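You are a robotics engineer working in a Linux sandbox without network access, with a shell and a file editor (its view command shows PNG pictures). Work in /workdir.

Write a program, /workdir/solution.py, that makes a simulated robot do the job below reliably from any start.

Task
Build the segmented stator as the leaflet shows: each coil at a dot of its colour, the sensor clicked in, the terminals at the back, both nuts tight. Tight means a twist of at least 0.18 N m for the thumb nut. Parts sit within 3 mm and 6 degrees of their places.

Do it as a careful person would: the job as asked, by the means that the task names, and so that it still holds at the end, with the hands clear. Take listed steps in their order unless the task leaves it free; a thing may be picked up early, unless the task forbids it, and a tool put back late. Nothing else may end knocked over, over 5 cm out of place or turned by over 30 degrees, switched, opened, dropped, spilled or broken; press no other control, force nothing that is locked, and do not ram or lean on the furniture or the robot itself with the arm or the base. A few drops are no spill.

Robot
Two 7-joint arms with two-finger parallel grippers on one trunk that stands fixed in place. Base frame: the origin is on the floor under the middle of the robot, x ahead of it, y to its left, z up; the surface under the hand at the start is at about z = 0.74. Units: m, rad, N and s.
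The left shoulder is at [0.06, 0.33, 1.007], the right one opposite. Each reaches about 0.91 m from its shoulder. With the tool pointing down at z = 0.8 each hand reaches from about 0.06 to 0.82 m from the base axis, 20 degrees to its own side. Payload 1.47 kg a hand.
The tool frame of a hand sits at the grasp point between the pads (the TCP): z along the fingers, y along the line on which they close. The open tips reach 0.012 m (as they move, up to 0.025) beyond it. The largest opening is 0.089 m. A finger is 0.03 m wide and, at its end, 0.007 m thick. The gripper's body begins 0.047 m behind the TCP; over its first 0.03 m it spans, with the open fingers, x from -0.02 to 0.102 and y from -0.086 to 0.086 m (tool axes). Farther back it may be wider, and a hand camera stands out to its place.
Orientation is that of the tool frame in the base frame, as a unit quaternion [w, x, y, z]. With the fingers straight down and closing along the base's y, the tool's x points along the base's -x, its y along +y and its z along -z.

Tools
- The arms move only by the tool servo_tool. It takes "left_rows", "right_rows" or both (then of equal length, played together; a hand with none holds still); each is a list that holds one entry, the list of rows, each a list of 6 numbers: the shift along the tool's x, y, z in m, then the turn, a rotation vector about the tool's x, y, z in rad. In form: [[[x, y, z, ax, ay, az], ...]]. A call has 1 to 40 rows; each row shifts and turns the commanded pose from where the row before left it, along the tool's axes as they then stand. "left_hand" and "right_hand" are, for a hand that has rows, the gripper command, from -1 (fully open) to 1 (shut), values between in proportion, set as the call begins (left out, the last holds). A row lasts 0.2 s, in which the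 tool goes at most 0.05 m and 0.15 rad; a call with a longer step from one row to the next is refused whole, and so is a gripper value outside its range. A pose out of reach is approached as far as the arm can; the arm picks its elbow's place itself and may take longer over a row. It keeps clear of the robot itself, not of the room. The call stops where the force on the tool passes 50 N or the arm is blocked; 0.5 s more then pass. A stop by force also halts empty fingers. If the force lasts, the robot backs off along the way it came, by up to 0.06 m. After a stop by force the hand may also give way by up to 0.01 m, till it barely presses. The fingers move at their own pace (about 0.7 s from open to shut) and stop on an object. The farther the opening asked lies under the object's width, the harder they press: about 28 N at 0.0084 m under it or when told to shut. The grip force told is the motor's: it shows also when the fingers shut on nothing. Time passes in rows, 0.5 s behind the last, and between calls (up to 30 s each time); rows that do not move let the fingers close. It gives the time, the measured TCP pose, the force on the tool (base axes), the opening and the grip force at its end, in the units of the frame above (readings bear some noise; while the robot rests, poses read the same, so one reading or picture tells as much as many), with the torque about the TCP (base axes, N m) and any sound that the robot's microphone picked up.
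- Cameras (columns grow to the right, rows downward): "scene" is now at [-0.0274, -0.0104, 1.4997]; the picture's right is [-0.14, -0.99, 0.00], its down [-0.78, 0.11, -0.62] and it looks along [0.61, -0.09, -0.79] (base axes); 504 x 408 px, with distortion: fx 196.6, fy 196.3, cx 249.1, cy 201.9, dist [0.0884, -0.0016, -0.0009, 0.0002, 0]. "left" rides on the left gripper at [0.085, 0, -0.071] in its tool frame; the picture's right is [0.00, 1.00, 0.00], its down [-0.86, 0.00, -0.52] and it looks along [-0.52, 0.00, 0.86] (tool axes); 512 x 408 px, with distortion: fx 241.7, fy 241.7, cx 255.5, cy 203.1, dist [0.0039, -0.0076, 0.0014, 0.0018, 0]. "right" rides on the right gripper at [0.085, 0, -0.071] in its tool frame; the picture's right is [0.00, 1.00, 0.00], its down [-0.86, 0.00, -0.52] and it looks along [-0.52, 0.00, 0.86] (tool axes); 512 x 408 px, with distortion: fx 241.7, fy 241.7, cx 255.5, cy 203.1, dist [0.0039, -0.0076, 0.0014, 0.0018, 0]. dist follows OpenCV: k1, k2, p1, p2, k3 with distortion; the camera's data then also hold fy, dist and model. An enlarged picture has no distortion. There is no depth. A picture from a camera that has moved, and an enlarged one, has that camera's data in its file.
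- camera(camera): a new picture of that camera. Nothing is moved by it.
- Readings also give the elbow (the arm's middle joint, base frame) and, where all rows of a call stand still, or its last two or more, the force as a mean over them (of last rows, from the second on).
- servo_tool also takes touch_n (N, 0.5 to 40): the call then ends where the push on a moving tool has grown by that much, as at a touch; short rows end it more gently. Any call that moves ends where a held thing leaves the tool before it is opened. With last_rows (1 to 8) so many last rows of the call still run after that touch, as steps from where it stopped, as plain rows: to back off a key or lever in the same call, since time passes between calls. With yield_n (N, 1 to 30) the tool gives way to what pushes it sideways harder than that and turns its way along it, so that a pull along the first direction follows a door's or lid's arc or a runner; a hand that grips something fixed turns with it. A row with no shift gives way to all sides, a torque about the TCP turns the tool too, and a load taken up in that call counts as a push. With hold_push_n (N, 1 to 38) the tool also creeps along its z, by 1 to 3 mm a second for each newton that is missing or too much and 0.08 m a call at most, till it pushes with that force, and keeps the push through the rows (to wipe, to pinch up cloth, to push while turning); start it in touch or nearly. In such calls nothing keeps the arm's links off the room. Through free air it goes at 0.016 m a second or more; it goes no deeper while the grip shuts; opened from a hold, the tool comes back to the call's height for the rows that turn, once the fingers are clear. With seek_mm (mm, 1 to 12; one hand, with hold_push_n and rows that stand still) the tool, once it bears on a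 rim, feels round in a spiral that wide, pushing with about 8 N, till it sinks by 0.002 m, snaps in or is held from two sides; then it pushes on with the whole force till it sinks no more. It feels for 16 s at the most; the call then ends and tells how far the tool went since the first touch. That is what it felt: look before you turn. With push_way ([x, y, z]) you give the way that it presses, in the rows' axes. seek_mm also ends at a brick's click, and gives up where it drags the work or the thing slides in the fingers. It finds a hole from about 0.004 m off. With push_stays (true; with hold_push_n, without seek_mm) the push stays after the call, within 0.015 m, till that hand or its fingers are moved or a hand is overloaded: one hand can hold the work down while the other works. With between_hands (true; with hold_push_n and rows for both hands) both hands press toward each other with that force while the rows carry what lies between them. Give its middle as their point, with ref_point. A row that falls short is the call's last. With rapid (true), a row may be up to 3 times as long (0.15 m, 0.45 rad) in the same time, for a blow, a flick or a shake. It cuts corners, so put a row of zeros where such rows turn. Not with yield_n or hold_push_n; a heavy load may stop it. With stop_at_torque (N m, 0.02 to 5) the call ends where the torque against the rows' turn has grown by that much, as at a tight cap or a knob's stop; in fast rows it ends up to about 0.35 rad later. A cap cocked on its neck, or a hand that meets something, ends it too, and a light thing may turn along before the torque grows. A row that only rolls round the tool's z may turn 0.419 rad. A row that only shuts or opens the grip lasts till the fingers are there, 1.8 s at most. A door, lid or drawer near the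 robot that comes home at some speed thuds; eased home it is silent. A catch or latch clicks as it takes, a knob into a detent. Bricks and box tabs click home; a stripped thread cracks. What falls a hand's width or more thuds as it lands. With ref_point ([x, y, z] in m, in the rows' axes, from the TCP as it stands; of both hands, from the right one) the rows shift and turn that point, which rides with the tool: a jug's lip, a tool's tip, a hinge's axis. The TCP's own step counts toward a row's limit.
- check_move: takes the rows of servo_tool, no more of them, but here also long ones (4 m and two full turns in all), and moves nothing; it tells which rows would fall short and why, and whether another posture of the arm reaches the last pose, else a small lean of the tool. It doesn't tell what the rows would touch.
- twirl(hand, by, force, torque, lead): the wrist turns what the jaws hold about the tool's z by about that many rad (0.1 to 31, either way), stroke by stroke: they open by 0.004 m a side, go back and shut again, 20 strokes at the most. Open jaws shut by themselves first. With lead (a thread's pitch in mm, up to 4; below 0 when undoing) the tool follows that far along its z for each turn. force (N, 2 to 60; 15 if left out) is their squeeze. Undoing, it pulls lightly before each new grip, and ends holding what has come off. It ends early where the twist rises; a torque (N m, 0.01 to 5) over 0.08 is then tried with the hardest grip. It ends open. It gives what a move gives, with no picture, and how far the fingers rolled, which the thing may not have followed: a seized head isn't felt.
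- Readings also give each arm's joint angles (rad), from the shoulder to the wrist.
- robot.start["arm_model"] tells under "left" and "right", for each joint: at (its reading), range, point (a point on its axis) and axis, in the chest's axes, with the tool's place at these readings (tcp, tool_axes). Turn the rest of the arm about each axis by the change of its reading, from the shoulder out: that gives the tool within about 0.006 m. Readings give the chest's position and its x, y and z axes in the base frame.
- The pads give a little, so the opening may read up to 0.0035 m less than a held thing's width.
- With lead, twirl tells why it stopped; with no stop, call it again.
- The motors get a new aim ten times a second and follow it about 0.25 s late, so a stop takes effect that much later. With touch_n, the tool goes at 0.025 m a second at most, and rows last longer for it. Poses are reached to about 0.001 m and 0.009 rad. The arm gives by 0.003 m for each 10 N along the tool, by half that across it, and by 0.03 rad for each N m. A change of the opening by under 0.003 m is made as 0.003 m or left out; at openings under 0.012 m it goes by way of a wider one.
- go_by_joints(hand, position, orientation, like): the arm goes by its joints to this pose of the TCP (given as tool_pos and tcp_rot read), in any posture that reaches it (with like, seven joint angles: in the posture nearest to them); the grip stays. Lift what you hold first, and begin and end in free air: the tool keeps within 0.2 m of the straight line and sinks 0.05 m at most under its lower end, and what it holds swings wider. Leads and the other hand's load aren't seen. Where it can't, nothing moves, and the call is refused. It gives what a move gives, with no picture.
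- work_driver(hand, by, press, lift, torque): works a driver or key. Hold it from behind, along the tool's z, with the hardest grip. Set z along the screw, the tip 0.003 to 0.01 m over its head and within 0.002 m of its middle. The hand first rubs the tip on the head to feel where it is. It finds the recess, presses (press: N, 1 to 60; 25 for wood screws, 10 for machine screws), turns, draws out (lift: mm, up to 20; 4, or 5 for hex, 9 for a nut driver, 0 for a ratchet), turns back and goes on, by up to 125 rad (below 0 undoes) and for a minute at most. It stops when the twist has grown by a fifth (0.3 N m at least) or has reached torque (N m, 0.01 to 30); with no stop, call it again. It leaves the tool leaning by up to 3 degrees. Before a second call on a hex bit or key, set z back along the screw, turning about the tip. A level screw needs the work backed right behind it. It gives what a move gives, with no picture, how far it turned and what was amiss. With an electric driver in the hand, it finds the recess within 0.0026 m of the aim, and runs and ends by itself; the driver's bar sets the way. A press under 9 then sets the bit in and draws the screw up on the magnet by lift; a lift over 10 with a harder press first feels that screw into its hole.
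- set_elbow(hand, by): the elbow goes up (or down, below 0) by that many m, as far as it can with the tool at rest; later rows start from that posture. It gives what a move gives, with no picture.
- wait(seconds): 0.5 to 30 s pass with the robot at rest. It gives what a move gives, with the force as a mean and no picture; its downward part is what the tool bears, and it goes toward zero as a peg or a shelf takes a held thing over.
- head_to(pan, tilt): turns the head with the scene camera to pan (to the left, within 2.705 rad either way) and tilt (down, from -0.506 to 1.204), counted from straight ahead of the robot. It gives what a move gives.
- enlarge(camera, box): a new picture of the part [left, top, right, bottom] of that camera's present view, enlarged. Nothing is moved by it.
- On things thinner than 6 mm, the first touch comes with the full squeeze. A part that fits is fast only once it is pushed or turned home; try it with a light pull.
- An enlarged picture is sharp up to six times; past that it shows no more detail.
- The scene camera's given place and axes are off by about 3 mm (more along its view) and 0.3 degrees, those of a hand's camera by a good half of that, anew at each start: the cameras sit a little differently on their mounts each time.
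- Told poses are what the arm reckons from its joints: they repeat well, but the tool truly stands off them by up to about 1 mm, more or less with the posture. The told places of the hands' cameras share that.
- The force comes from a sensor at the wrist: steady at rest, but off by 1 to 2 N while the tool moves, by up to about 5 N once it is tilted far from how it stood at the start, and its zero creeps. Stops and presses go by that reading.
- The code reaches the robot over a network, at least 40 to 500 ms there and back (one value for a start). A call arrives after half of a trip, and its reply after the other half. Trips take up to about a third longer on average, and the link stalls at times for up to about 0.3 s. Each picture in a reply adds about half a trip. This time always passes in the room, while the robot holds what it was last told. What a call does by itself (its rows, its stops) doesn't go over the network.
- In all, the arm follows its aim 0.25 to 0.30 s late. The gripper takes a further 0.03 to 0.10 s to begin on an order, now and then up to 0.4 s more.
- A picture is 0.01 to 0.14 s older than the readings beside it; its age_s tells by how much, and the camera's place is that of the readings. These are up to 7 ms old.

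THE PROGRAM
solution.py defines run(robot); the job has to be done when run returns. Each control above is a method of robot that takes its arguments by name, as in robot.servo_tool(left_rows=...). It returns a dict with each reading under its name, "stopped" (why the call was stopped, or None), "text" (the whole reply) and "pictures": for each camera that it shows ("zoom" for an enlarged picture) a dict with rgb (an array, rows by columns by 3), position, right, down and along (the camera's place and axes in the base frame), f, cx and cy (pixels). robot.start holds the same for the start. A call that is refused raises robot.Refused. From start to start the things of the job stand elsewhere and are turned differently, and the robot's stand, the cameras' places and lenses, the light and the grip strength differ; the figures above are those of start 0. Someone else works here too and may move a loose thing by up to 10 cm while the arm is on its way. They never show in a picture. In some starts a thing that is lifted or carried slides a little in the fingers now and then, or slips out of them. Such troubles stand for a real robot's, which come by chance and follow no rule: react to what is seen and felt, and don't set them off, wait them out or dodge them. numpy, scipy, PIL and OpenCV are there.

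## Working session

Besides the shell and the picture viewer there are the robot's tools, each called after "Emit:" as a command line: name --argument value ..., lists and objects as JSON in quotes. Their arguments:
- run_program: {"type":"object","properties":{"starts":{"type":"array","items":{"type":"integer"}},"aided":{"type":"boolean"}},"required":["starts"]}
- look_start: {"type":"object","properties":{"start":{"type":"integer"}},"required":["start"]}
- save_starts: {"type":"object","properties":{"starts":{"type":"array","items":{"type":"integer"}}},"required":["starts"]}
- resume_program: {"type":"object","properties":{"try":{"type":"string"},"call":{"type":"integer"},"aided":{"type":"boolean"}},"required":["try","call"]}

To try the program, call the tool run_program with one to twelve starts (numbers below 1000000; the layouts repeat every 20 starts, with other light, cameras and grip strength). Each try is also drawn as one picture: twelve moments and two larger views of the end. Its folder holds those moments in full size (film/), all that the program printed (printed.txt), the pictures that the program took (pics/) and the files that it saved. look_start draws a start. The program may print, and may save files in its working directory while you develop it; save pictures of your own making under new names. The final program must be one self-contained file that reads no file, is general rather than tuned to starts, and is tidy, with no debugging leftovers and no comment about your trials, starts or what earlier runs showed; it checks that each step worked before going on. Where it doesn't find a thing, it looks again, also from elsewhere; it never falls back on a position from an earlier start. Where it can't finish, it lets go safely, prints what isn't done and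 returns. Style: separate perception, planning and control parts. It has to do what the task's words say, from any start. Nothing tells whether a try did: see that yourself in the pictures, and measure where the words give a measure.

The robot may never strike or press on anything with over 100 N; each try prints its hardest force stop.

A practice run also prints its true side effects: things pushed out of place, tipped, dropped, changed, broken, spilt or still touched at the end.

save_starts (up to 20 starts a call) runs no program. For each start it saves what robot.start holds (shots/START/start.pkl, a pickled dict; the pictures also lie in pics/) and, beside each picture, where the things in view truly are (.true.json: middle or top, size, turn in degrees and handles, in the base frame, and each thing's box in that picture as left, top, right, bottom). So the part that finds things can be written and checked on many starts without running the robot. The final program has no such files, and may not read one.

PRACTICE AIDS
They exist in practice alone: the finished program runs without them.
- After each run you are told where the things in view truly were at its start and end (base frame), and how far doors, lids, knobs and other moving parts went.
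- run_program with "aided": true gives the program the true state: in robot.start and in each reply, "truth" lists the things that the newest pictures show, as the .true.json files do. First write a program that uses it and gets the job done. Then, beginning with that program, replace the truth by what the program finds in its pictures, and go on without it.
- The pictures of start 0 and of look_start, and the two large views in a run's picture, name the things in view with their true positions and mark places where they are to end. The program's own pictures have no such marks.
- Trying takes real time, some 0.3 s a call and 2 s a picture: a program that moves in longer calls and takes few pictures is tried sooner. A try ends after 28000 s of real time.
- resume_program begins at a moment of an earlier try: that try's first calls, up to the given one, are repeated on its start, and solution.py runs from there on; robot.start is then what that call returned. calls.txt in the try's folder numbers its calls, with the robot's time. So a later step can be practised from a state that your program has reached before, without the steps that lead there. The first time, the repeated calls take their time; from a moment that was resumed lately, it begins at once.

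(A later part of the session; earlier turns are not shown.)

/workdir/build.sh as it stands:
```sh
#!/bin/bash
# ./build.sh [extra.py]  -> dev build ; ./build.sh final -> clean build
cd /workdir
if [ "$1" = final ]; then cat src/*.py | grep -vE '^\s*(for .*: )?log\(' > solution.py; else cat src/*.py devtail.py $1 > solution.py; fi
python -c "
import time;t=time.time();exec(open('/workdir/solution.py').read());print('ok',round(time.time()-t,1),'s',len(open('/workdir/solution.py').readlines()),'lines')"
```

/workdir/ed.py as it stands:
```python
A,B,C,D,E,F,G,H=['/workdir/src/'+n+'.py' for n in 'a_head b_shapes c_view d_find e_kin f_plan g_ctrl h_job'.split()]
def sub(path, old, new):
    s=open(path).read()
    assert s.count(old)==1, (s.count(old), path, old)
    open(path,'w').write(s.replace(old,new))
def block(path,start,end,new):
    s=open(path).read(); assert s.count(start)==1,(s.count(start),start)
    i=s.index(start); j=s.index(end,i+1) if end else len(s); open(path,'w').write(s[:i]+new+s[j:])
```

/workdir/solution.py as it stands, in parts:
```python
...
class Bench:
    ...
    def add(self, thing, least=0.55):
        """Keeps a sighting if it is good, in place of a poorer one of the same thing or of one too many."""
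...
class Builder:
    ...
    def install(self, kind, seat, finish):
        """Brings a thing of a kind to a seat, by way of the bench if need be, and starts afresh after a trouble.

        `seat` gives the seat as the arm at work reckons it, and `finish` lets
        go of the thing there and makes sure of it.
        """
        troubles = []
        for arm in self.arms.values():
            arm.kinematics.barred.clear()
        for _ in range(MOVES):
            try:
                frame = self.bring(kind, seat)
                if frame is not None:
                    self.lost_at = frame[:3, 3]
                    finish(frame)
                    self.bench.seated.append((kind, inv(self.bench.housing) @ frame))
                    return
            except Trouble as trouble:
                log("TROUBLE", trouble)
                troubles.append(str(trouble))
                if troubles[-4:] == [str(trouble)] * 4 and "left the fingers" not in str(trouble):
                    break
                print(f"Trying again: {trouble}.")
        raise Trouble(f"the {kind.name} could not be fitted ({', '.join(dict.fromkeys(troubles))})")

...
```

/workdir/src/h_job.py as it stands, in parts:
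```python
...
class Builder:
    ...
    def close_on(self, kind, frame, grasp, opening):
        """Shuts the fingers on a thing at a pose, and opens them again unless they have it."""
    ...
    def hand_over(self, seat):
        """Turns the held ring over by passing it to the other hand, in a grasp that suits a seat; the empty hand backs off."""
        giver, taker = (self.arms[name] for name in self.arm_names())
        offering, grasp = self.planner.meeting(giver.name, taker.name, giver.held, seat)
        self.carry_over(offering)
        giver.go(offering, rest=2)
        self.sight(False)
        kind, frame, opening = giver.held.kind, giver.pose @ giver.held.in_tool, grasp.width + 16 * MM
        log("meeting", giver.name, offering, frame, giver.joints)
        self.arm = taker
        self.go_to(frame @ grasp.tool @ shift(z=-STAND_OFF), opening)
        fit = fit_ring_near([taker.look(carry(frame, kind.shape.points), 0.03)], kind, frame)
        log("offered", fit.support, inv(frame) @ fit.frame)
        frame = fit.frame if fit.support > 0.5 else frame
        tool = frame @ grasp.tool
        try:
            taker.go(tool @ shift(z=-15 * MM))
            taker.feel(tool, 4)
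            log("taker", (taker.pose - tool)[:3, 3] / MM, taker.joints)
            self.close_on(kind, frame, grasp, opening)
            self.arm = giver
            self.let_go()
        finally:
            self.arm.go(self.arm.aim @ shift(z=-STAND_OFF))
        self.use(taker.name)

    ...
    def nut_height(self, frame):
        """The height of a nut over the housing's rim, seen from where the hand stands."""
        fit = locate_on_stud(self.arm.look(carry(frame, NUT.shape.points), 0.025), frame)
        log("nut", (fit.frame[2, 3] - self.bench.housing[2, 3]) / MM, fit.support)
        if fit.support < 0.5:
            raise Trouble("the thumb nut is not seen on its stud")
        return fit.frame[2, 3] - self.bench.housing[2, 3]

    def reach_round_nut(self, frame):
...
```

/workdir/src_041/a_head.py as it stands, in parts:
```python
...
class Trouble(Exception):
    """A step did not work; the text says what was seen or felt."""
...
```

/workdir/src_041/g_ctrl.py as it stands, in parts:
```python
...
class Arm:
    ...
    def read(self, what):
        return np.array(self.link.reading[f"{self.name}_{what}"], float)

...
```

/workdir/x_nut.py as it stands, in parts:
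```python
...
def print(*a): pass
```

```bash
cd /workdir && python - <<'EOF'
from ed import *
sub(H,'''        frame = fit.frame if fit.support > 0.5 else frame
        tool = frame @ grasp.tool
''','''        if fit.support < 0.5:
            raise Trouble(f"the {kind.name} is not seen where it is held out")
        tool = fit.frame @ grasp.tool
''')
sub(H,'self.close_on(kind, frame, grasp, opening)\n            self.arm','self.close_on(kind, fit.frame, grasp, opening)\n            self.arm')
EOF
./build.sh; rm -rf src_041; cp -r src src_043; sed -n '/STATE black_ring/,/STATE left_thumb/p' runs/039_start610/log.txt | grep -vE " dots | post " | cut -c1-170; echo; sed -n '/STATE sensor/,/STATE black/p' runs/039_start615/log.txt | cut -c1-170; echo; grep -n "put" runs/039_start616/log.txt | head -16 | cut -c1-150
```

```text
ok 0.9 s 2542 lines
[773 c378 v64] STATE black_ring
[784 c385 v66] seen black ring <[490.2, -411.7, 758.9] y11.2 t0.5> 0.8196 [-0.32, -0.33, 0.15]
[793 c389 v66] grip black ring right 0.00 0.12 left -0.42 width 20.10 [-0.1, -0.1, -0.1] [-0.17, 0.34, 0.01, 2.2, 0.0, 0.6, -1.92]
[800 c393 v67] held 0.8623 [0.02, 0.39, 0.21] [0.03, -0.54, 0.36] 20.10 [0.2, 0.72, 0.1, 1.24, -0.07, 1.18, -1.28]
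[806 c395 v67] put [0.0, 0.0] height 1.00 left 5.79 [-0.4, -1.5, -0.5] [0.17, 0.16]
[811 c397 v67] put [0.0, 0.0] height 1.00 left -0.31 [-0.9, -3.9, 0.4] [-0.03, -0.04]
[814 c400 v68] seated black ring 0.69 <[0.2, 0.7, -0.1] y-0.1 t0.3>
[814 c400 v68] STATE red_ring
[825 c406 v70] seen red ring <[519.1, -639.9, 755.7] y101.9 t11.9> 0.91 [0.07, 0.44, -0.58]
[834 c410 v70] grip red ring right 0.00 0.12 left -0.11 width 20.10 [0.0, -0.6, 0.0] [-0.57, 0.53, -0.02, 1.84, 0.2, 0.92, 2.21]
[851 c415 v71] held 0.96 [-0.01, 0.49, 0.04] [0.33, -0.16, -0.49] 20.10 [-0.2, 0.86, 0.77, 1.23, -0.58, 1.27, -1.02]
[857 c417 v71] put [0.0, 0.0] height 0.50 left 0.17 [0.0, -0.2, -0.9] [0.54, 0.33]
[860 c420 v72] seated red ring 0.91 <[0.4, 0.7, -0.2] y-0.1 t0.1>
[860 c420 v72] STATE yellow_ring
[872 c427 v74] seen yellow ring <[732.7, -328.5, 752.6] y-136.1 t8.5> 0.93 [-0.69, -0.24, 0.01]
[880 c430 v74] TROUBLE the fingers met something 2 mm over their place at the yellow ring
[892 c436 v76] seen yellow ring <[732.5, -328.9, 752.3] y-136.1 t8.7> 0.8931 [-0.19, -0.33, -0.47]
[899 c439 v76] TROUBLE the fingers met something 1 mm over their place at the yellow ring
[906 c444 v78] seen yellow ring <[732.7, -329.0, 752.1] y-136.1 t8.7> 0.8730 [0.12, -0.13, -0.87]
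[918 c448 v78] TROUBLE the fingers met something 1 mm over their place at the yellow ring
[928 c454 v80] seen yellow ring <[732.5, -328.7, 752.8] y-136.0 t8.7> 0.8851 [-0.13, 0.32, -0.21]
[942 c459 v80] grip yellow ring right 0.00 8.39 left 1.40 width 20.40 [-0.5, -0.1, 0.8] [0.04, 0.89, -0.0, 1.24, -0.04, 1.16, 1.9]
[950 c463 v81] held 0.94 [-1.06, 0.1, 0.34] [0.63, 0.66, -2.29] 20.40 [-0.12, 0.64, 0.46, 1.44, -0.3, 1.14, -0.14]
[956 c465 v81] put [0.0, 0.0] height 0.00 left 0.8876 [0.1, -0.1, 0.3] [0.14, 0.13]
[959 c468 v82] seated yellow ring 0.8047 <[-0.5, 0.5, -0.1] y-0.2 t0.2>
[959 c468 v82] STATE blue_ring
[972 c474 v84] seen blue ring <[737.6, -592.8, 753.2] y139.5 t8.7> 0.92 [-0.37, -0.13, -0.45]
[983 c477 v84] TROUBLE the fingers met something 7 mm over their place at the blue ring
[992 c482 v86] seen blue ring <[737.5, -592.6, 753.1] y139.6 t8.7> 0.92 [-0.14, 0.13, -0.24]
[1002 c485 v86] TROUBLE the fingers met something 8 mm over their place at the blue ring
[1013 c491 v88] seen blue ring <[737.6, -592.8, 753.5] y139.7 t9.1> 0.94 [0.15, -0.15, 0.23]
[1026 c495 v88] grip blue ring right 7.00 8.07 left 0.04 width 19.20 [0.4, -0.6, 0.2] [-0.63, 1.01, 0.3, 1.21, -0.34, 0.68, -0.1]
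[1033 c499 v89] held 0.98 [3.49, -0.9, 1.55] [-0.69, -0.03, 3.66] 19.20 [-1.27, 0.18, 0.97, 2.66, 0.26, -0.04, -0.6]
[1038 c501 v89] put [0.0, 0.0] height 0.00 left 6.57 [-0.1, -0.6, -0.3] [0.08, 0.47]
[1042 c503 v89] put [0.0, 0.0] height 0.00 left 6.67 [0.4, -0.8, -0.9] [0.48, -0.33]
[1059 c513 v91] seen blue ring <[490.2, -411.9, 758.8] y150.4 t0.2> 0.90 [-0.06, -0.27, 0.5]
[1072 c517 v91] late [1.03, -0.22, -1.25]
[1073 c518 v91] then [-0.47, -0.22, 0.25]
[1079 c521 v91] grip blue ring right 0.00 0.12 left -0.15 width 20.40 [-0.8, -0.7, 1.3] [-2.61, -0.22, 2.38, 2.48, 0.28, 0.53, 0.58]
[1089 c524 v91] late [0.01, -0.48, -1.96]
[1090 c525 v91] then [-0.19, -0.78, 0.04]
[1091 c527 v92] held 0.8905 [1.32, -0.11, 0.15] [0.25, 0.07, 0.69] 20.40 [-2.45, -0.74, 2.61, 1.31, 0.38, 1.19, -2.48]
[1096 c529 v92] put [0.0, 0.0] height 0.50 left 0.16 [0.3, -0.2, -1.0] [-0.37, 0.42]
[1099 c532 v93] seated blue ring 0.90 <[0.1, 0.9, 0.2] y0.0 t0.1>
[1099 c532 v93] STATE grey_ring
[1122 c545 v97] check thumb nut <[555.2, -36.7, 752.8] y76.3 t0.1> [0.63, 0.86]
[1122 c545 v97] found grey ring <[591.2, -218.6, 884.0] y154.3 t72.8> 0.27
[1174 c557 v101] found grey ring <[635.2, -241.2, 815.1] y-34.7 t10.9> 0.26
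[1174 c557 v101] found grey ring <[667.4, -239.0, 790.8] y-116.7 t80.0> 0.33
[1224 c569 v105] check thumb nut <[555.2, -36.7, 752.8] y76.3 t0.1> [0.59, 1.0, 1.0, 0.99]
[1224 c569 v105] found grey ring <[764.0, 84.6, 759.4] y-174.5 t0.3> 0.8691
[1244 c575 v107] seen grey ring <[763.8, 84.6, 759.6] y-174.6 t0.2> 0.93 [-0.15, -0.02, 0.26]
[1254 c578 v107] TROUBLE the fingers met something 4 mm over their place at the grey ring
[1268 c584 v109] seen grey ring <[764.7, 85.4, 759.6] y-174.8 t0.1> 0.91 [0.86, 0.79, -0.04]
[1281 c588 v109] grip grey ring right 8.00 9.92 left 0.25 width 18.90 [0.0, -0.6, 0.6] [0.7, 1.16, -0.04, 1.0, -1.07, 0.86, 1.81]
[1290 c592 v110] held 0.8073 [-3.96, -0.69, -4.74] [7.35, -0.26, -4.65] 18.90 [0.46, 0.25, -0.23, 2.4, -0.97, 1.02, 2.55]
[1296 c594 v110] put [0.0, 0.0] height 0.00 left 0.43 [-0.4, -0.1, 1.3] [0.15, 0.52]
[1312 c601 v112] seen grey ring <[490.8, -410.7, 759.4] y119.6 t0.1> 0.7907 [0.66, 1.22, -0.23]
[1321 c605 v112] grip grey ring right 0.00 0.00 left -0.76 width 20.40 [-0.3, -0.3, 0.2] [-0.19, 0.12, -0.02, 2.53, 0.0, 0.49, -1.77]
[1327 c609 v113] held 0.90 [0.1, 0.2, 0.07] [0.05, -0.06, -0.53] 20.40 [0.04, 0.44, 0.23, 1.7, -0.11, 1.01, -2.31]
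[1332 c611 v113] put [0.0, 0.0] height 0.50 left -0.81 [0.6, -0.5, -0.7] [-0.23, -0.41]
[1335 c614 v114] seated grey ring 0.8586 <[0.1, -0.6, -0.4] y0.1 t0.2>
[1335 c614 v114] STATE left_thumb_nut

[606 c336 v58] STATE sensor
[619 c343 v60] seen sensor <[275.8, -85.2, 745.6] y79.3 t90.0> 0.90 [1.51, -0.76, -4.34]
[619 c343 v60] post <[322.8, -107.7, 764.3] y0.0 t0.0>
[635 c347 v60] grip sensor left 1.00 1.42 left 0.14 width 14.00 [0.8, -1.7, 1.1] [0.98, 0.28, -0.06, 2.45, 1.87, 0.6, 0.57]
[644 c351 v61] held 1.00 [-0.0, 0.0, 0.0] [0.0, -0.0, 0.0] 14.00 [1.56, 0.62, -0.46, 1.78, -0.63, 0.99, 2.08]
[644 c351 v61] dots 3 [0.22, -0.42, 0.02] 0.07 0.03
[649 c353 v61] put [0.0, 0.0] height 0.00 left 4.60 [-0.4, 0.5, 0.4] [0.03, -0.65]
[653 c355 v61] put [0.0, 0.0] height 0.00 left 4.50 [-0.7, 0.0, -0.1] [0.03, -0.55]
[666 c364 v61] press 1.26 [-0.1, 0.1, 3.4] []
[672 c367 v61] press 1.56 [-0.3, -0.3, 2.6] []
[672 c367 v61] TROUBLE the sensor does not click in
[684 c374 v63] seen sensor <[425.8, -108.6, 800.2] y-151.3 t0.7> 1.00 [-0.16, 0.15, -0.42]
[684 c374 v63] post None
[696 c379 v63] grip sensor left 0.00 1.06 left -0.13 width 14.00 [0.2, -1.1, 0.4] [0.86, 0.51, 0.02, 1.78, -0.0, 0.87, 0.8]
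[702 c383 v64] held 0.7188 [0.0, -0.0, 0.0] [-0.0, -0.0, -0.0] 14.00 [0.86, 0.45, 0.02, 1.77, -0.01, 0.92, 0.88]
[707 c385 v64] put [0.0, 0.0] height 0.00 left 1.74 [0.7, -0.2, 1.2] [0.09, 0.04]
[713 c389 v64] press 0.26 [0.3, 0.0, 1.6] ['heard: snap']
[713 c389 v64] STATE black_ring

28:[187 c97 v25] put [0.0, 0.0] height 0.00 left 0.20 [0.3, 0.6, 0.3] [0.15, 0.52]
35:[229 c118 v28] put [0.0, 0.0] height 10.00 left -0.78 [0.6, 0.3, -1.4] [0.0, 0.47]
52:[364 c176 v41] put [0.0, 0.0] height 2.00 left 1.17 [0.9, -0.3, 0.7] [1.01, 0.27]
57:[392 c192 v44] put [0.0, 0.0] height 0.00 left 22.61 [0.3, 0.3, -0.1] [1.26, 0.12]
58:[398 c194 v44] put [0.0, 0.0] height 0.00 left 22.51 [0.2, 0.4, -0.5] [1.36, 0.32]
59:[402 c196 v44] put [0.8, 0.0] height 0.00 left 34.61 [-0.1, 1.5, -1.5] [1.36, -0.11]
60:[408 c198 v44] put [-0.8, 0.0] height 0.00 left 22.61 [0.1, 0.4, -0.5] [1.66, -0.46]
63:[415 c202 v45] put [0.0, 0.0] height 0.00 left 34.45 [0.1, 0.8, -1.2] [1.5, -0.13]
64:[419 c204 v45] put [0.0, 0.8] height 0.00 left 34.35 [0.0, 0.2, -1.9] [1.22, -0.23]
65:[426 c206 v45] put [0.0, -0.8] height 0.00 left 0.25 [-2.2, 1.5, -0.5] [0.77, -0.03]
72:[464 c227 v48] put [0.0, 0.0] height 10.00 left -1.07 [-0.2, 0.0, -1.1] [-0.16, 0.17]
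79:[501 c248 v51] put [0.0, 0.0] height 0.00 left 0.94 [-0.1, -0.3, 0.1] [0.22, 0.69]
86:[539 c269 v54] put [0.0, 0.0] height 10.50 left 0.49 [0.2, 0.2, -1.4] [-0.76, 0.12]
93:[578 c290 v57] put [0.0, 0.0] height 11.00 left -1.11 [-1.2, 2.0, -1.3] [-0.14, 0.1]
100:[613 c311 v60] put [0.0, 0.0] height 10.00 left -0.57 [0.4, 0.0, -1.4] [-0.08, -0.15]
107:[652 c332 v63] put [0.0, 0.0] height 10.00 left 0.39 [-0.9, 0.4, -0.8] [0.37, 0.03]
```

```bash
cd /workdir && for d in runs/0[2-4]*_start*; do [ -f $d/log.txt ] && sed -n '/STATE sensor/,/STATE black/p' $d/log.txt | grep " press " | sed "s|^|$(basename $d) |"; done | awk '{print $1,$6,($0 ~ /snap/ ? "snap":"none")}' > my/press.txt; grep -c snap my/press.txt; grep snap my/press.txt | awk '{print $2}' | sort -n | tr '\n' ' '; echo; grep none my/press.txt; cat runs/0[34]*/texts.txt | grep -h "^heard" | sort | uniq -c
```

```text
62
-0.02 0.03 0.13 0.14 0.17 0.19 0.19 0.20 0.24 0.25 0.26 0.26 0.26 0.26 0.26 0.26 0.28 0.29 0.31 0.31 0.31 0.32 0.33 0.34 0.35 0.36 0.36 0.36 0.36 0.36 0.37 0.37 0.38 0.38 0.38 0.39 0.39 0.40 0.41 0.42 0.42 0.42 0.44 0.44 0.44 0.46 0.48 0.48 0.49 0.50 0.50 0.50 0.51 0.53 0.53 0.54 0.55 0.58 0.62 0.64 0.7204 0.8532 
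030_start413 -21.45 none
030_start415 1.91 none
030_start416 1.68 none
030_start417 -21.35 none
030_start418 -21.60 none
030_start418 1.50 none
030_start419 -6.08 none
030_start419 -21.68 none
039_start615 1.26 none
039_start615 1.56 none
043_start615 1.17 none
     47 heard: snap
      4 heard: thud
```

```bash
cd /workdir && python - <<'EOF'
import re
for run,cs in (('039_start615',(363,364,365,366,367,388,389)),):
    t=open(f'runs/{run}/texts.txt').read().split('== c')
    for blk in t:
        m=re.match(r'(\d+) ',blk)
        if m and int(m[1]) in cs:
            print('\n'.join(l[:260] for l in blk.splitlines() if not l.startswith(('right','chest','head','left_elbow','left_joint','left joints','left_tcp','left_finger')))); print()
EOF
sed -n '/STATE sensor/,/STATE black/p' runs/043_start615/log.txt | cut -c1-170;  sed -n '/STATE sensor/,/STATE black/p' runs/030_start415/log.txt | grep press| cut -c1-170
```

```text
363 servo_tool {'left_rows': 4, 'left_hand': 1.0}
clock: 663.4
left_tool_pos: [0.4258, -0.1085, 0.8524]
left_wrist_force: [-0.1, -0.6, 0.4]
left_mean force: [0.21, -0.63, 0.26]
left_ft_torque: [0.08, -0.01, 0.0]
left_width: 0.0

364 servo_tool {'left_rows': 11, 'touch_n': np.float64(28.0)}
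clock: 666.1
left_tool_pos: [0.4267, -0.1094, 0.8355]
left_wrist_force: [-0.1, 0.1, 3.4]
left_ft_torque: [0.09, 0.07, -0.01]
left_width: 0.0
stopped in row 10 (left hand): the force on the tool changed by as much as was asked; the commanded pose now lies on the row's line, as far along as the tool got

365 servo_tool {'left_rows': 1}
clock: 667.2
left_tool_pos: [0.426, -0.1085, 0.8573]
left_wrist_force: [0.1, -0.6, 0.6]
left_ft_torque: [0.08, 0.01, 0.0]
left_width: 0.0

366 servo_tool {'left_rows': 3, 'left_hand': 1.0}
clock: 668.5
left_tool_pos: [0.4262, -0.1088, 0.8516]
left_wrist_force: [0.4, -0.4, 0.7]
left_mean force: [0.38, -0.5, 0.62]
left_ft_torque: [0.05, 0.05, 0.0]
left_width: 0.0

367 servo_tool {'left_rows': 13, 'touch_n': np.float64(36.0)}
clock: 671.5
left_tool_pos: [0.4268, -0.1093, 0.8358]
left_wrist_force: [-0.3, -0.3, 2.6]
left_ft_torque: [0.07, 0.02, 0.0]
left_width: 0.0
stopped in row 11 (left hand): the force on the tool changed by as much as was asked; the commanded pose now lies on the row's line, as far along as the tool got

388 servo_tool {'left_rows': 3, 'left_hand': 1.0}
clock: 710.6
left_tool_pos: [0.4261, -0.1084, 0.8517]
left_wrist_force: [0.7, -0.6, 0.6]
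left_mean force: [0.64, -0.64, 0.42]
left_ft_torque: [0.09, 0.09, 0.0]
left_width: 0.0

389 servo_tool {'left_rows': 11, 'touch_n': np.float64(28.0)}
clock: 713.4
left_tool_pos: [0.4264, -0.1091, 0.8345]
left_wrist_force: [0.3, 0.0, 1.6]
left_ft_torque: [0.03, 0.05, 0.0]
left_width: 0.0
heard: snap
stopped in row 10 (left hand): the force on the tool changed by as much as was asked; the commanded pose now lies on the row's line, as far along as the tool got

[593 c334 v58] STATE sensor
[604 c341 v60] seen sensor <[275.8, -86.6, 746.3] y-100.4 t90.0> 0.8760 [1.75, -1.03, -3.83]
[604 c341 v60] post <[324.3, -109.1, 764.5] y0.0 t0.0>
[620 c344 v60] grip sensor left 1.00 1.42 left 0.55 [0.6, -1.6, 1.1] [0.85, 0.28, 0.09, 2.45, 1.88, 0.55, -2.59]
[621 c345 v60] width 13.60 [0.8, -1.5, 1.0]
[629 c349 v61] held 0.7692 [-0.0, -0.0, 0.0] [-0.0, 0.0, -0.0] 13.60 [1.44, 0.6, -0.31, 1.76, -0.71, 1.05, -1.0]
[629 c349 v61] dots 3 [0.23, -0.16, 0.33] 0.02 0.11
[634 c351 v61] put [0.0, 0.0] height 0.00 left 2.48 [-0.9, 0.9, 4.0] [0.42, -0.43]
[644 c357 v61] press 1.17 [0.0, 0.5, 2.2] []
[650 c360 v61] press 0.17 [0.7, 0.0, 1.7] ['heard: snap']
[650 c360 v61] STATE black_ring
[552 c322 v61] press 1.91 [-0.1, 0.5, 2.3] []
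[557 c325 v61] press 0.51 [0.5, 1.4, 1.6] ['heard: snap']
```

```bash
cd /workdir && python - <<'EOF'
from ed import *
sub(H,'''and "left the fingers" not in str(trouble):''','''and "fingers" not in str(trouble):''')
EOF
./build.sh final; python -m pyflakes solution.py 2>&1 | head; grep -n "log(" solution.py; awk 'length>140' solution.py | wc -l; awk 'length>150 {print FILENAME": "FNR": "length}' solution.py; python - <<'EOF'
import ast,re,collections
s=open('/workdir/solution.py').read()
t=ast.parse(s)
names=collections.Counter(re.findall(r'[A-Za-z_]\w*',s))
defs=set()
for n in ast.walk(t):
    if isinstance(n,(ast.FunctionDef,ast.ClassDef)): defs.add(n.name)
    if isinstance(n,ast.Name) and isinstance(n.ctx,ast.Store): defs.add(n.id)
    if isinstance(n,ast.Attribute) and isinstance(n.ctx,ast.Store): defs.add(n.attr)
print([d for d in defs if names[d]<2])
# locals assigned but never read
for f in ast.walk(t):
    if isinstance(f,ast.FunctionDef):
        st={n.id for n in ast.walk(f) if isinstance(n,ast.Name) and isinstance(n.ctx,ast.Store)}|{a.arg for a in f.args.args}
        ld={n.id for n in ast.walk(f) if isinstance(n,ast.Name) and isinstance(n.ctx,ast.Load)}
        if st-ld-{'_','self'}: print(f.name,st-ld-{'_','self'})
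EOF
./build.sh
```

```text
ok 0.7 s 2465 lines
python3.13: No module named pyflakes
778:    logs = np.log(plan.rgb + 0.15 * np.median(view.rgb) + 1)
803:    logs = np.log(colours + 5)
912:            score += abs(facing) * np.log((view.colours(rim).mean() + 5) / (view.colours(mouth).mean() + 5))
1110:        grey = np.log(plan.rgb.min(axis=2) + 10)
1112:        dark = np.log(plan.rgb.max(axis=2) + 10)
1234:        shades = np.log((view.colours(places[seen]) + 5) / (TABLE_COLOUR + 5))
4
['__post_init__']
ok 0.6 s 2542 lines
```

```bash
cd /workdir; ls; wc -l src/*.py; cat build.sh; ls runs | tail -5
```

```text
base0.py
build.sh
cal1.py
data
dev.py
devtail.py
dimfit.py
e1.py
e2.py
ed.py
explore2.py
explore3.py
explore4.py
hs.sh
kin_test.py
lastv.py
meas.py
mont.py
my
off.py
pics
reach0.py
runs
shots
sm.py
solution.py
src
src_021
src_022
src_026
src_029
src_030
src_036
src_038
src_039
src_043
src_old
start0
t1.py
t10.py
t11.py
t12.py
t13.py
t14.py
t15.py
t16.py
t17.py
t18.py
t19.py
t2.py
t20.py
t21.py
t22.py
t23.py
t24.py
t25.py
t26.py
t27.py
t28.py
t29.py
t3.py
t30.py
t31.py
t32.py
t33.py
t34.py
t35.py
t36.py
t37.py
t38.py
t39.py
t4.py
t5.py
t6.py
t7.py
t8.py
t9.py
vv.py
x1.py
x2.py
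x_drop.py
x_flip.py
x_flip2.py
x_flip3.py
x_lay.py
x_many.py
x_now.py
x_nut.py
x_probe.py
   111 src/a_head.py
   379 src/b_shapes.py
   234 src/c_view.py
   512 src/d_find.py
    99 src/e_kin.py
   360 src/f_plan.py
   172 src/g_ctrl.py
   622 src/h_job.py
  2489 total
#!/bin/bash
# ./build.sh [extra.py]  -> dev build ; ./build.sh final -> clean build
cd /workdir
if [ "$1" = final ]; then cat src/*.py | grep -vE '^\s*(for .*: )?log\(' > solution.py; else cat src/*.py devtail.py $1 > solution.py; fi
python -c "
import time;t=time.time();exec(open('/workdir/solution.py').read());print('ok',round(time.time()-t,1),'s',len(open('/workdir/solution.py').readlines()),'lines')"
041_start618
042_start607
042_start611
043_start607
043_start615
```

```bash
cd /workdir; ./build.sh; cat sm.py; cat lastv.py; cat devtail.py
```

```text
ok 0.7 s 2542 lines
import sys,re,glob,numpy as np
for run in sys.argv[1:]:
  for d in sorted(glob.glob('/workdir/runs/%s*'%run)):
    try: L=open(d+'/log.txt').read().splitlines()
    except FileNotFoundError: continue
    print('==',d.split('/')[-1],L[-1][:22]); step=''; nputs=0; out=[]
    for l in L:
        h,_,t=l.partition('] '); w=t.split()
        if not w or not h.startswith('['): continue
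        n=[float(x) for x in re.findall(r'-?\d+\.?\d*',t)]
        if w[0]=='STATE':
            if nputs>1: print('  ',step,'puts',nputs)
            step=w[1]; nputs=0
        elif w[0]=='put': nputs+=1
        elif w[0] in('TROUBLE','found','DROP','FAILED'): print('  ',h+']',step,t[:150])
        elif w[0]=='cal' and n[-1]!=None and float(re.search(r'\] (\S+) \[\d+,',t).group(1))>0.3: print('  ',t[:200])
        elif w[0]=='held' and (n[0]<0.55 or max(map(abs,n[1:4]))>2.2 or max(map(abs,n[4:7]))>2.5): print('  ',h+']',step,t.split(' [')[0],n[1:8])
        elif w[0]=='seen' and float(t.split('> ')[1].split()[0])<0.62: print('  ',h+']',step,t[:110])
        elif w[0]=='seated' and (n[0]<0.55 or max(map(abs,n[1:4]))>2): print('  ',h+']',t[:110])
        elif w[0]=='press' and abs(n[0])>0.9: print('  ',h+']',step,t[:60])
        elif w[0]=='nut': out.append(t[4:])
    if nputs>1: print('  ',step,'puts',nputs)
    if out: print('   nuts:',' | '.join(out))
    T=open(d+'/texts.txt').read(); print('   heard:',re.findall(r'heard: (.*)',T))
import sys,glob
from PIL import Image, ImageDraw
ds=sorted(glob.glob('/workdir/runs/%s*'%sys.argv[1])); k=int(sys.argv[2]) if len(sys.argv)>2 else 1
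W,H=320,256; im=Image.new('RGB',(W*5,H*((len(ds)*k+4)//5)))
i=0
for d in ds:
    fs=sorted(glob.glob(d+'/pics/*zoom*.png'),key=lambda f:int(f.split('/')[-1].split('_')[0]))
    for f in fs[-k:]:
        p=Image.open(f).resize((W,H)); ImageDraw.Draw(p).text((3,3),d[-3:],fill=(255,0,255)); im.paste(p,(i%5*W,i//5*H)); i+=1
im.save('/workdir/my/a.png')


# ---- DEV ONLY
ALL_KINDS = [*RINGS.values(), *COILS.values(), SENSOR, NUT]
import pickle as _pickle, os as _os, time as _time
_LOG=open('log.txt','a') if '/runs/' in _os.getcwd() else None
_STATE={'clock':0,'views':0,'calls':0}
def _fmt(x):
    if isinstance(x,np.ndarray) and x.shape==(4,4): return '<%s y%.1f t%.1f>'%((x[:3,3]*1000).round(1).tolist(),yaw_of(x)/DEG,tilt_of(x)/DEG)
    if isinstance(x,np.ndarray): return str(x.astype(float).round(4 if x.size==3 and np.abs(x).max()<1 and x[-1]>0.7 else 2).tolist())
    if isinstance(x,(float,np.floating)): return '%.4f'%x if 0.7<x<0.9 else '%.2f'%x
    return str(x)
def log(*a):
    if a[0]=='TROUBLE' and _LOG and 'b' in _STATE: save_state(_STATE['b'],'t%d'%_STATE['calls'],False)
    if a[0]=='STEP':
        _STATE['b']=a[2]
        if _LOG: save_state(a[2],a[1].replace(' ','_'))
        return
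    line='[%.0f c%d v%d] '%(_STATE['clock'],_STATE['calls'],_STATE['views']-1)+' '.join(_fmt(x) for x in a)
    if _LOG: _LOG.write(line+'\n'); _LOG.flush()
    else: print(line)
_call=Link.call
def _logged_call(self,control,**kw):
    try: r=_call(self,control,**kw)
    finally: _STATE['calls']+=1
    _STATE['clock']=r.get('clock',_STATE['clock'])
    if control=='enlarge': _STATE['pic']=r['pictures']['zoom']
    if _LOG:
        with open('texts.txt','a') as f: f.write('== c%d %s %s\n%s\n'%(_STATE['calls'],control,{k:(v if 'rows' not in k else len(v[0])) for k,v in kw.items()},r['text']))
    return r
Link.call=_logged_call
_look=Arm.look
def _logged_look(self,*a,**kw):
    v=_look(self,*a,**kw)
    if _LOG:
        h=self.held
        _pickle.dump(dict(pic=_STATE['pic'],mount=self.mount,width=self.width,correction=self.correction,gains=self.gains,arm=self.name,housing=self.housing,held=h and (h.kind.name,h.in_tool,h.width)),open('v%d.pkl'%_STATE['views'],'wb'))
    _STATE['views']+=1
    return v
Arm.look=_logged_look
def save_state(b,name,say=True):
    be=b.bench
    _pickle.dump(dict(calls=_STATE['calls'],arm=b.arm.name,arms={n:dict(correction=a.correction,gains=a.gains,housing=a.housing,aim=a.aim,mount=a.mount,lens={k:v for k,v in a.lens.items()},kin=dict(a.kinematics.__dict__,solved={})) for n,a in b.arms.items()},
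        housing=be.housing,dots=be.dots,seated=[(k.name,f) for k,f in be.seated],things=[(t.kind.name,t.frame,t.support) for t in be.things],vacated=[(t.kind.name,t.frame,t.support) for t in be.vacated],post=be.post,misses=be.misses,nuts=b.nuts,bare=be.bare),open('state_%s.pkl'%name,'wb'))
    if say: log('STATE',name)
def load_state(robot,path):
    d=_pickle.load(open(path,'rb')); K={k.name:k for k in ALL_KINDS}
    b=Builder.__new__(Builder); b.link=Link(robot); b.arms={}
    for n,x in d['arms'].items():
        a=Arm.__new__(Arm); a.link=b.link; a.name=n; a.held=None; k=Kinematics.__new__(Kinematics); k.solved={}; k.barred=[]; k.__dict__.update(x.pop('kin')); k.other_shoulder=k.shoulder*(1,-1,1); a.kinematics=k; a.__dict__.update(x); a.mounts=[a.mount]*9; b.arms[n]=a
    be=b.bench=Bench(); be.housing=d['housing']; be.dots=d['dots']; be.seated=[(K[n],f) for n,f in d['seated']]; be.things=[Thing(K[n],be.settled(K[n],f),s) for n,f,s in d["things"]]; be.post=d['post']; be.misses=d.get('misses',[]); be.vacated=[Thing(K[n],f,s) for n,f,s in d.get('vacated',[])]; be.bare=d['bare']
    b.planner=Planner(be,{n:a.kinematics for n,a in b.arms.items()}); b.arm=b.arms[d['arm']]; b.lost_at=None; b.nuts=d.get('nuts',{}); _STATE['calls']=d['calls']
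    return b
```

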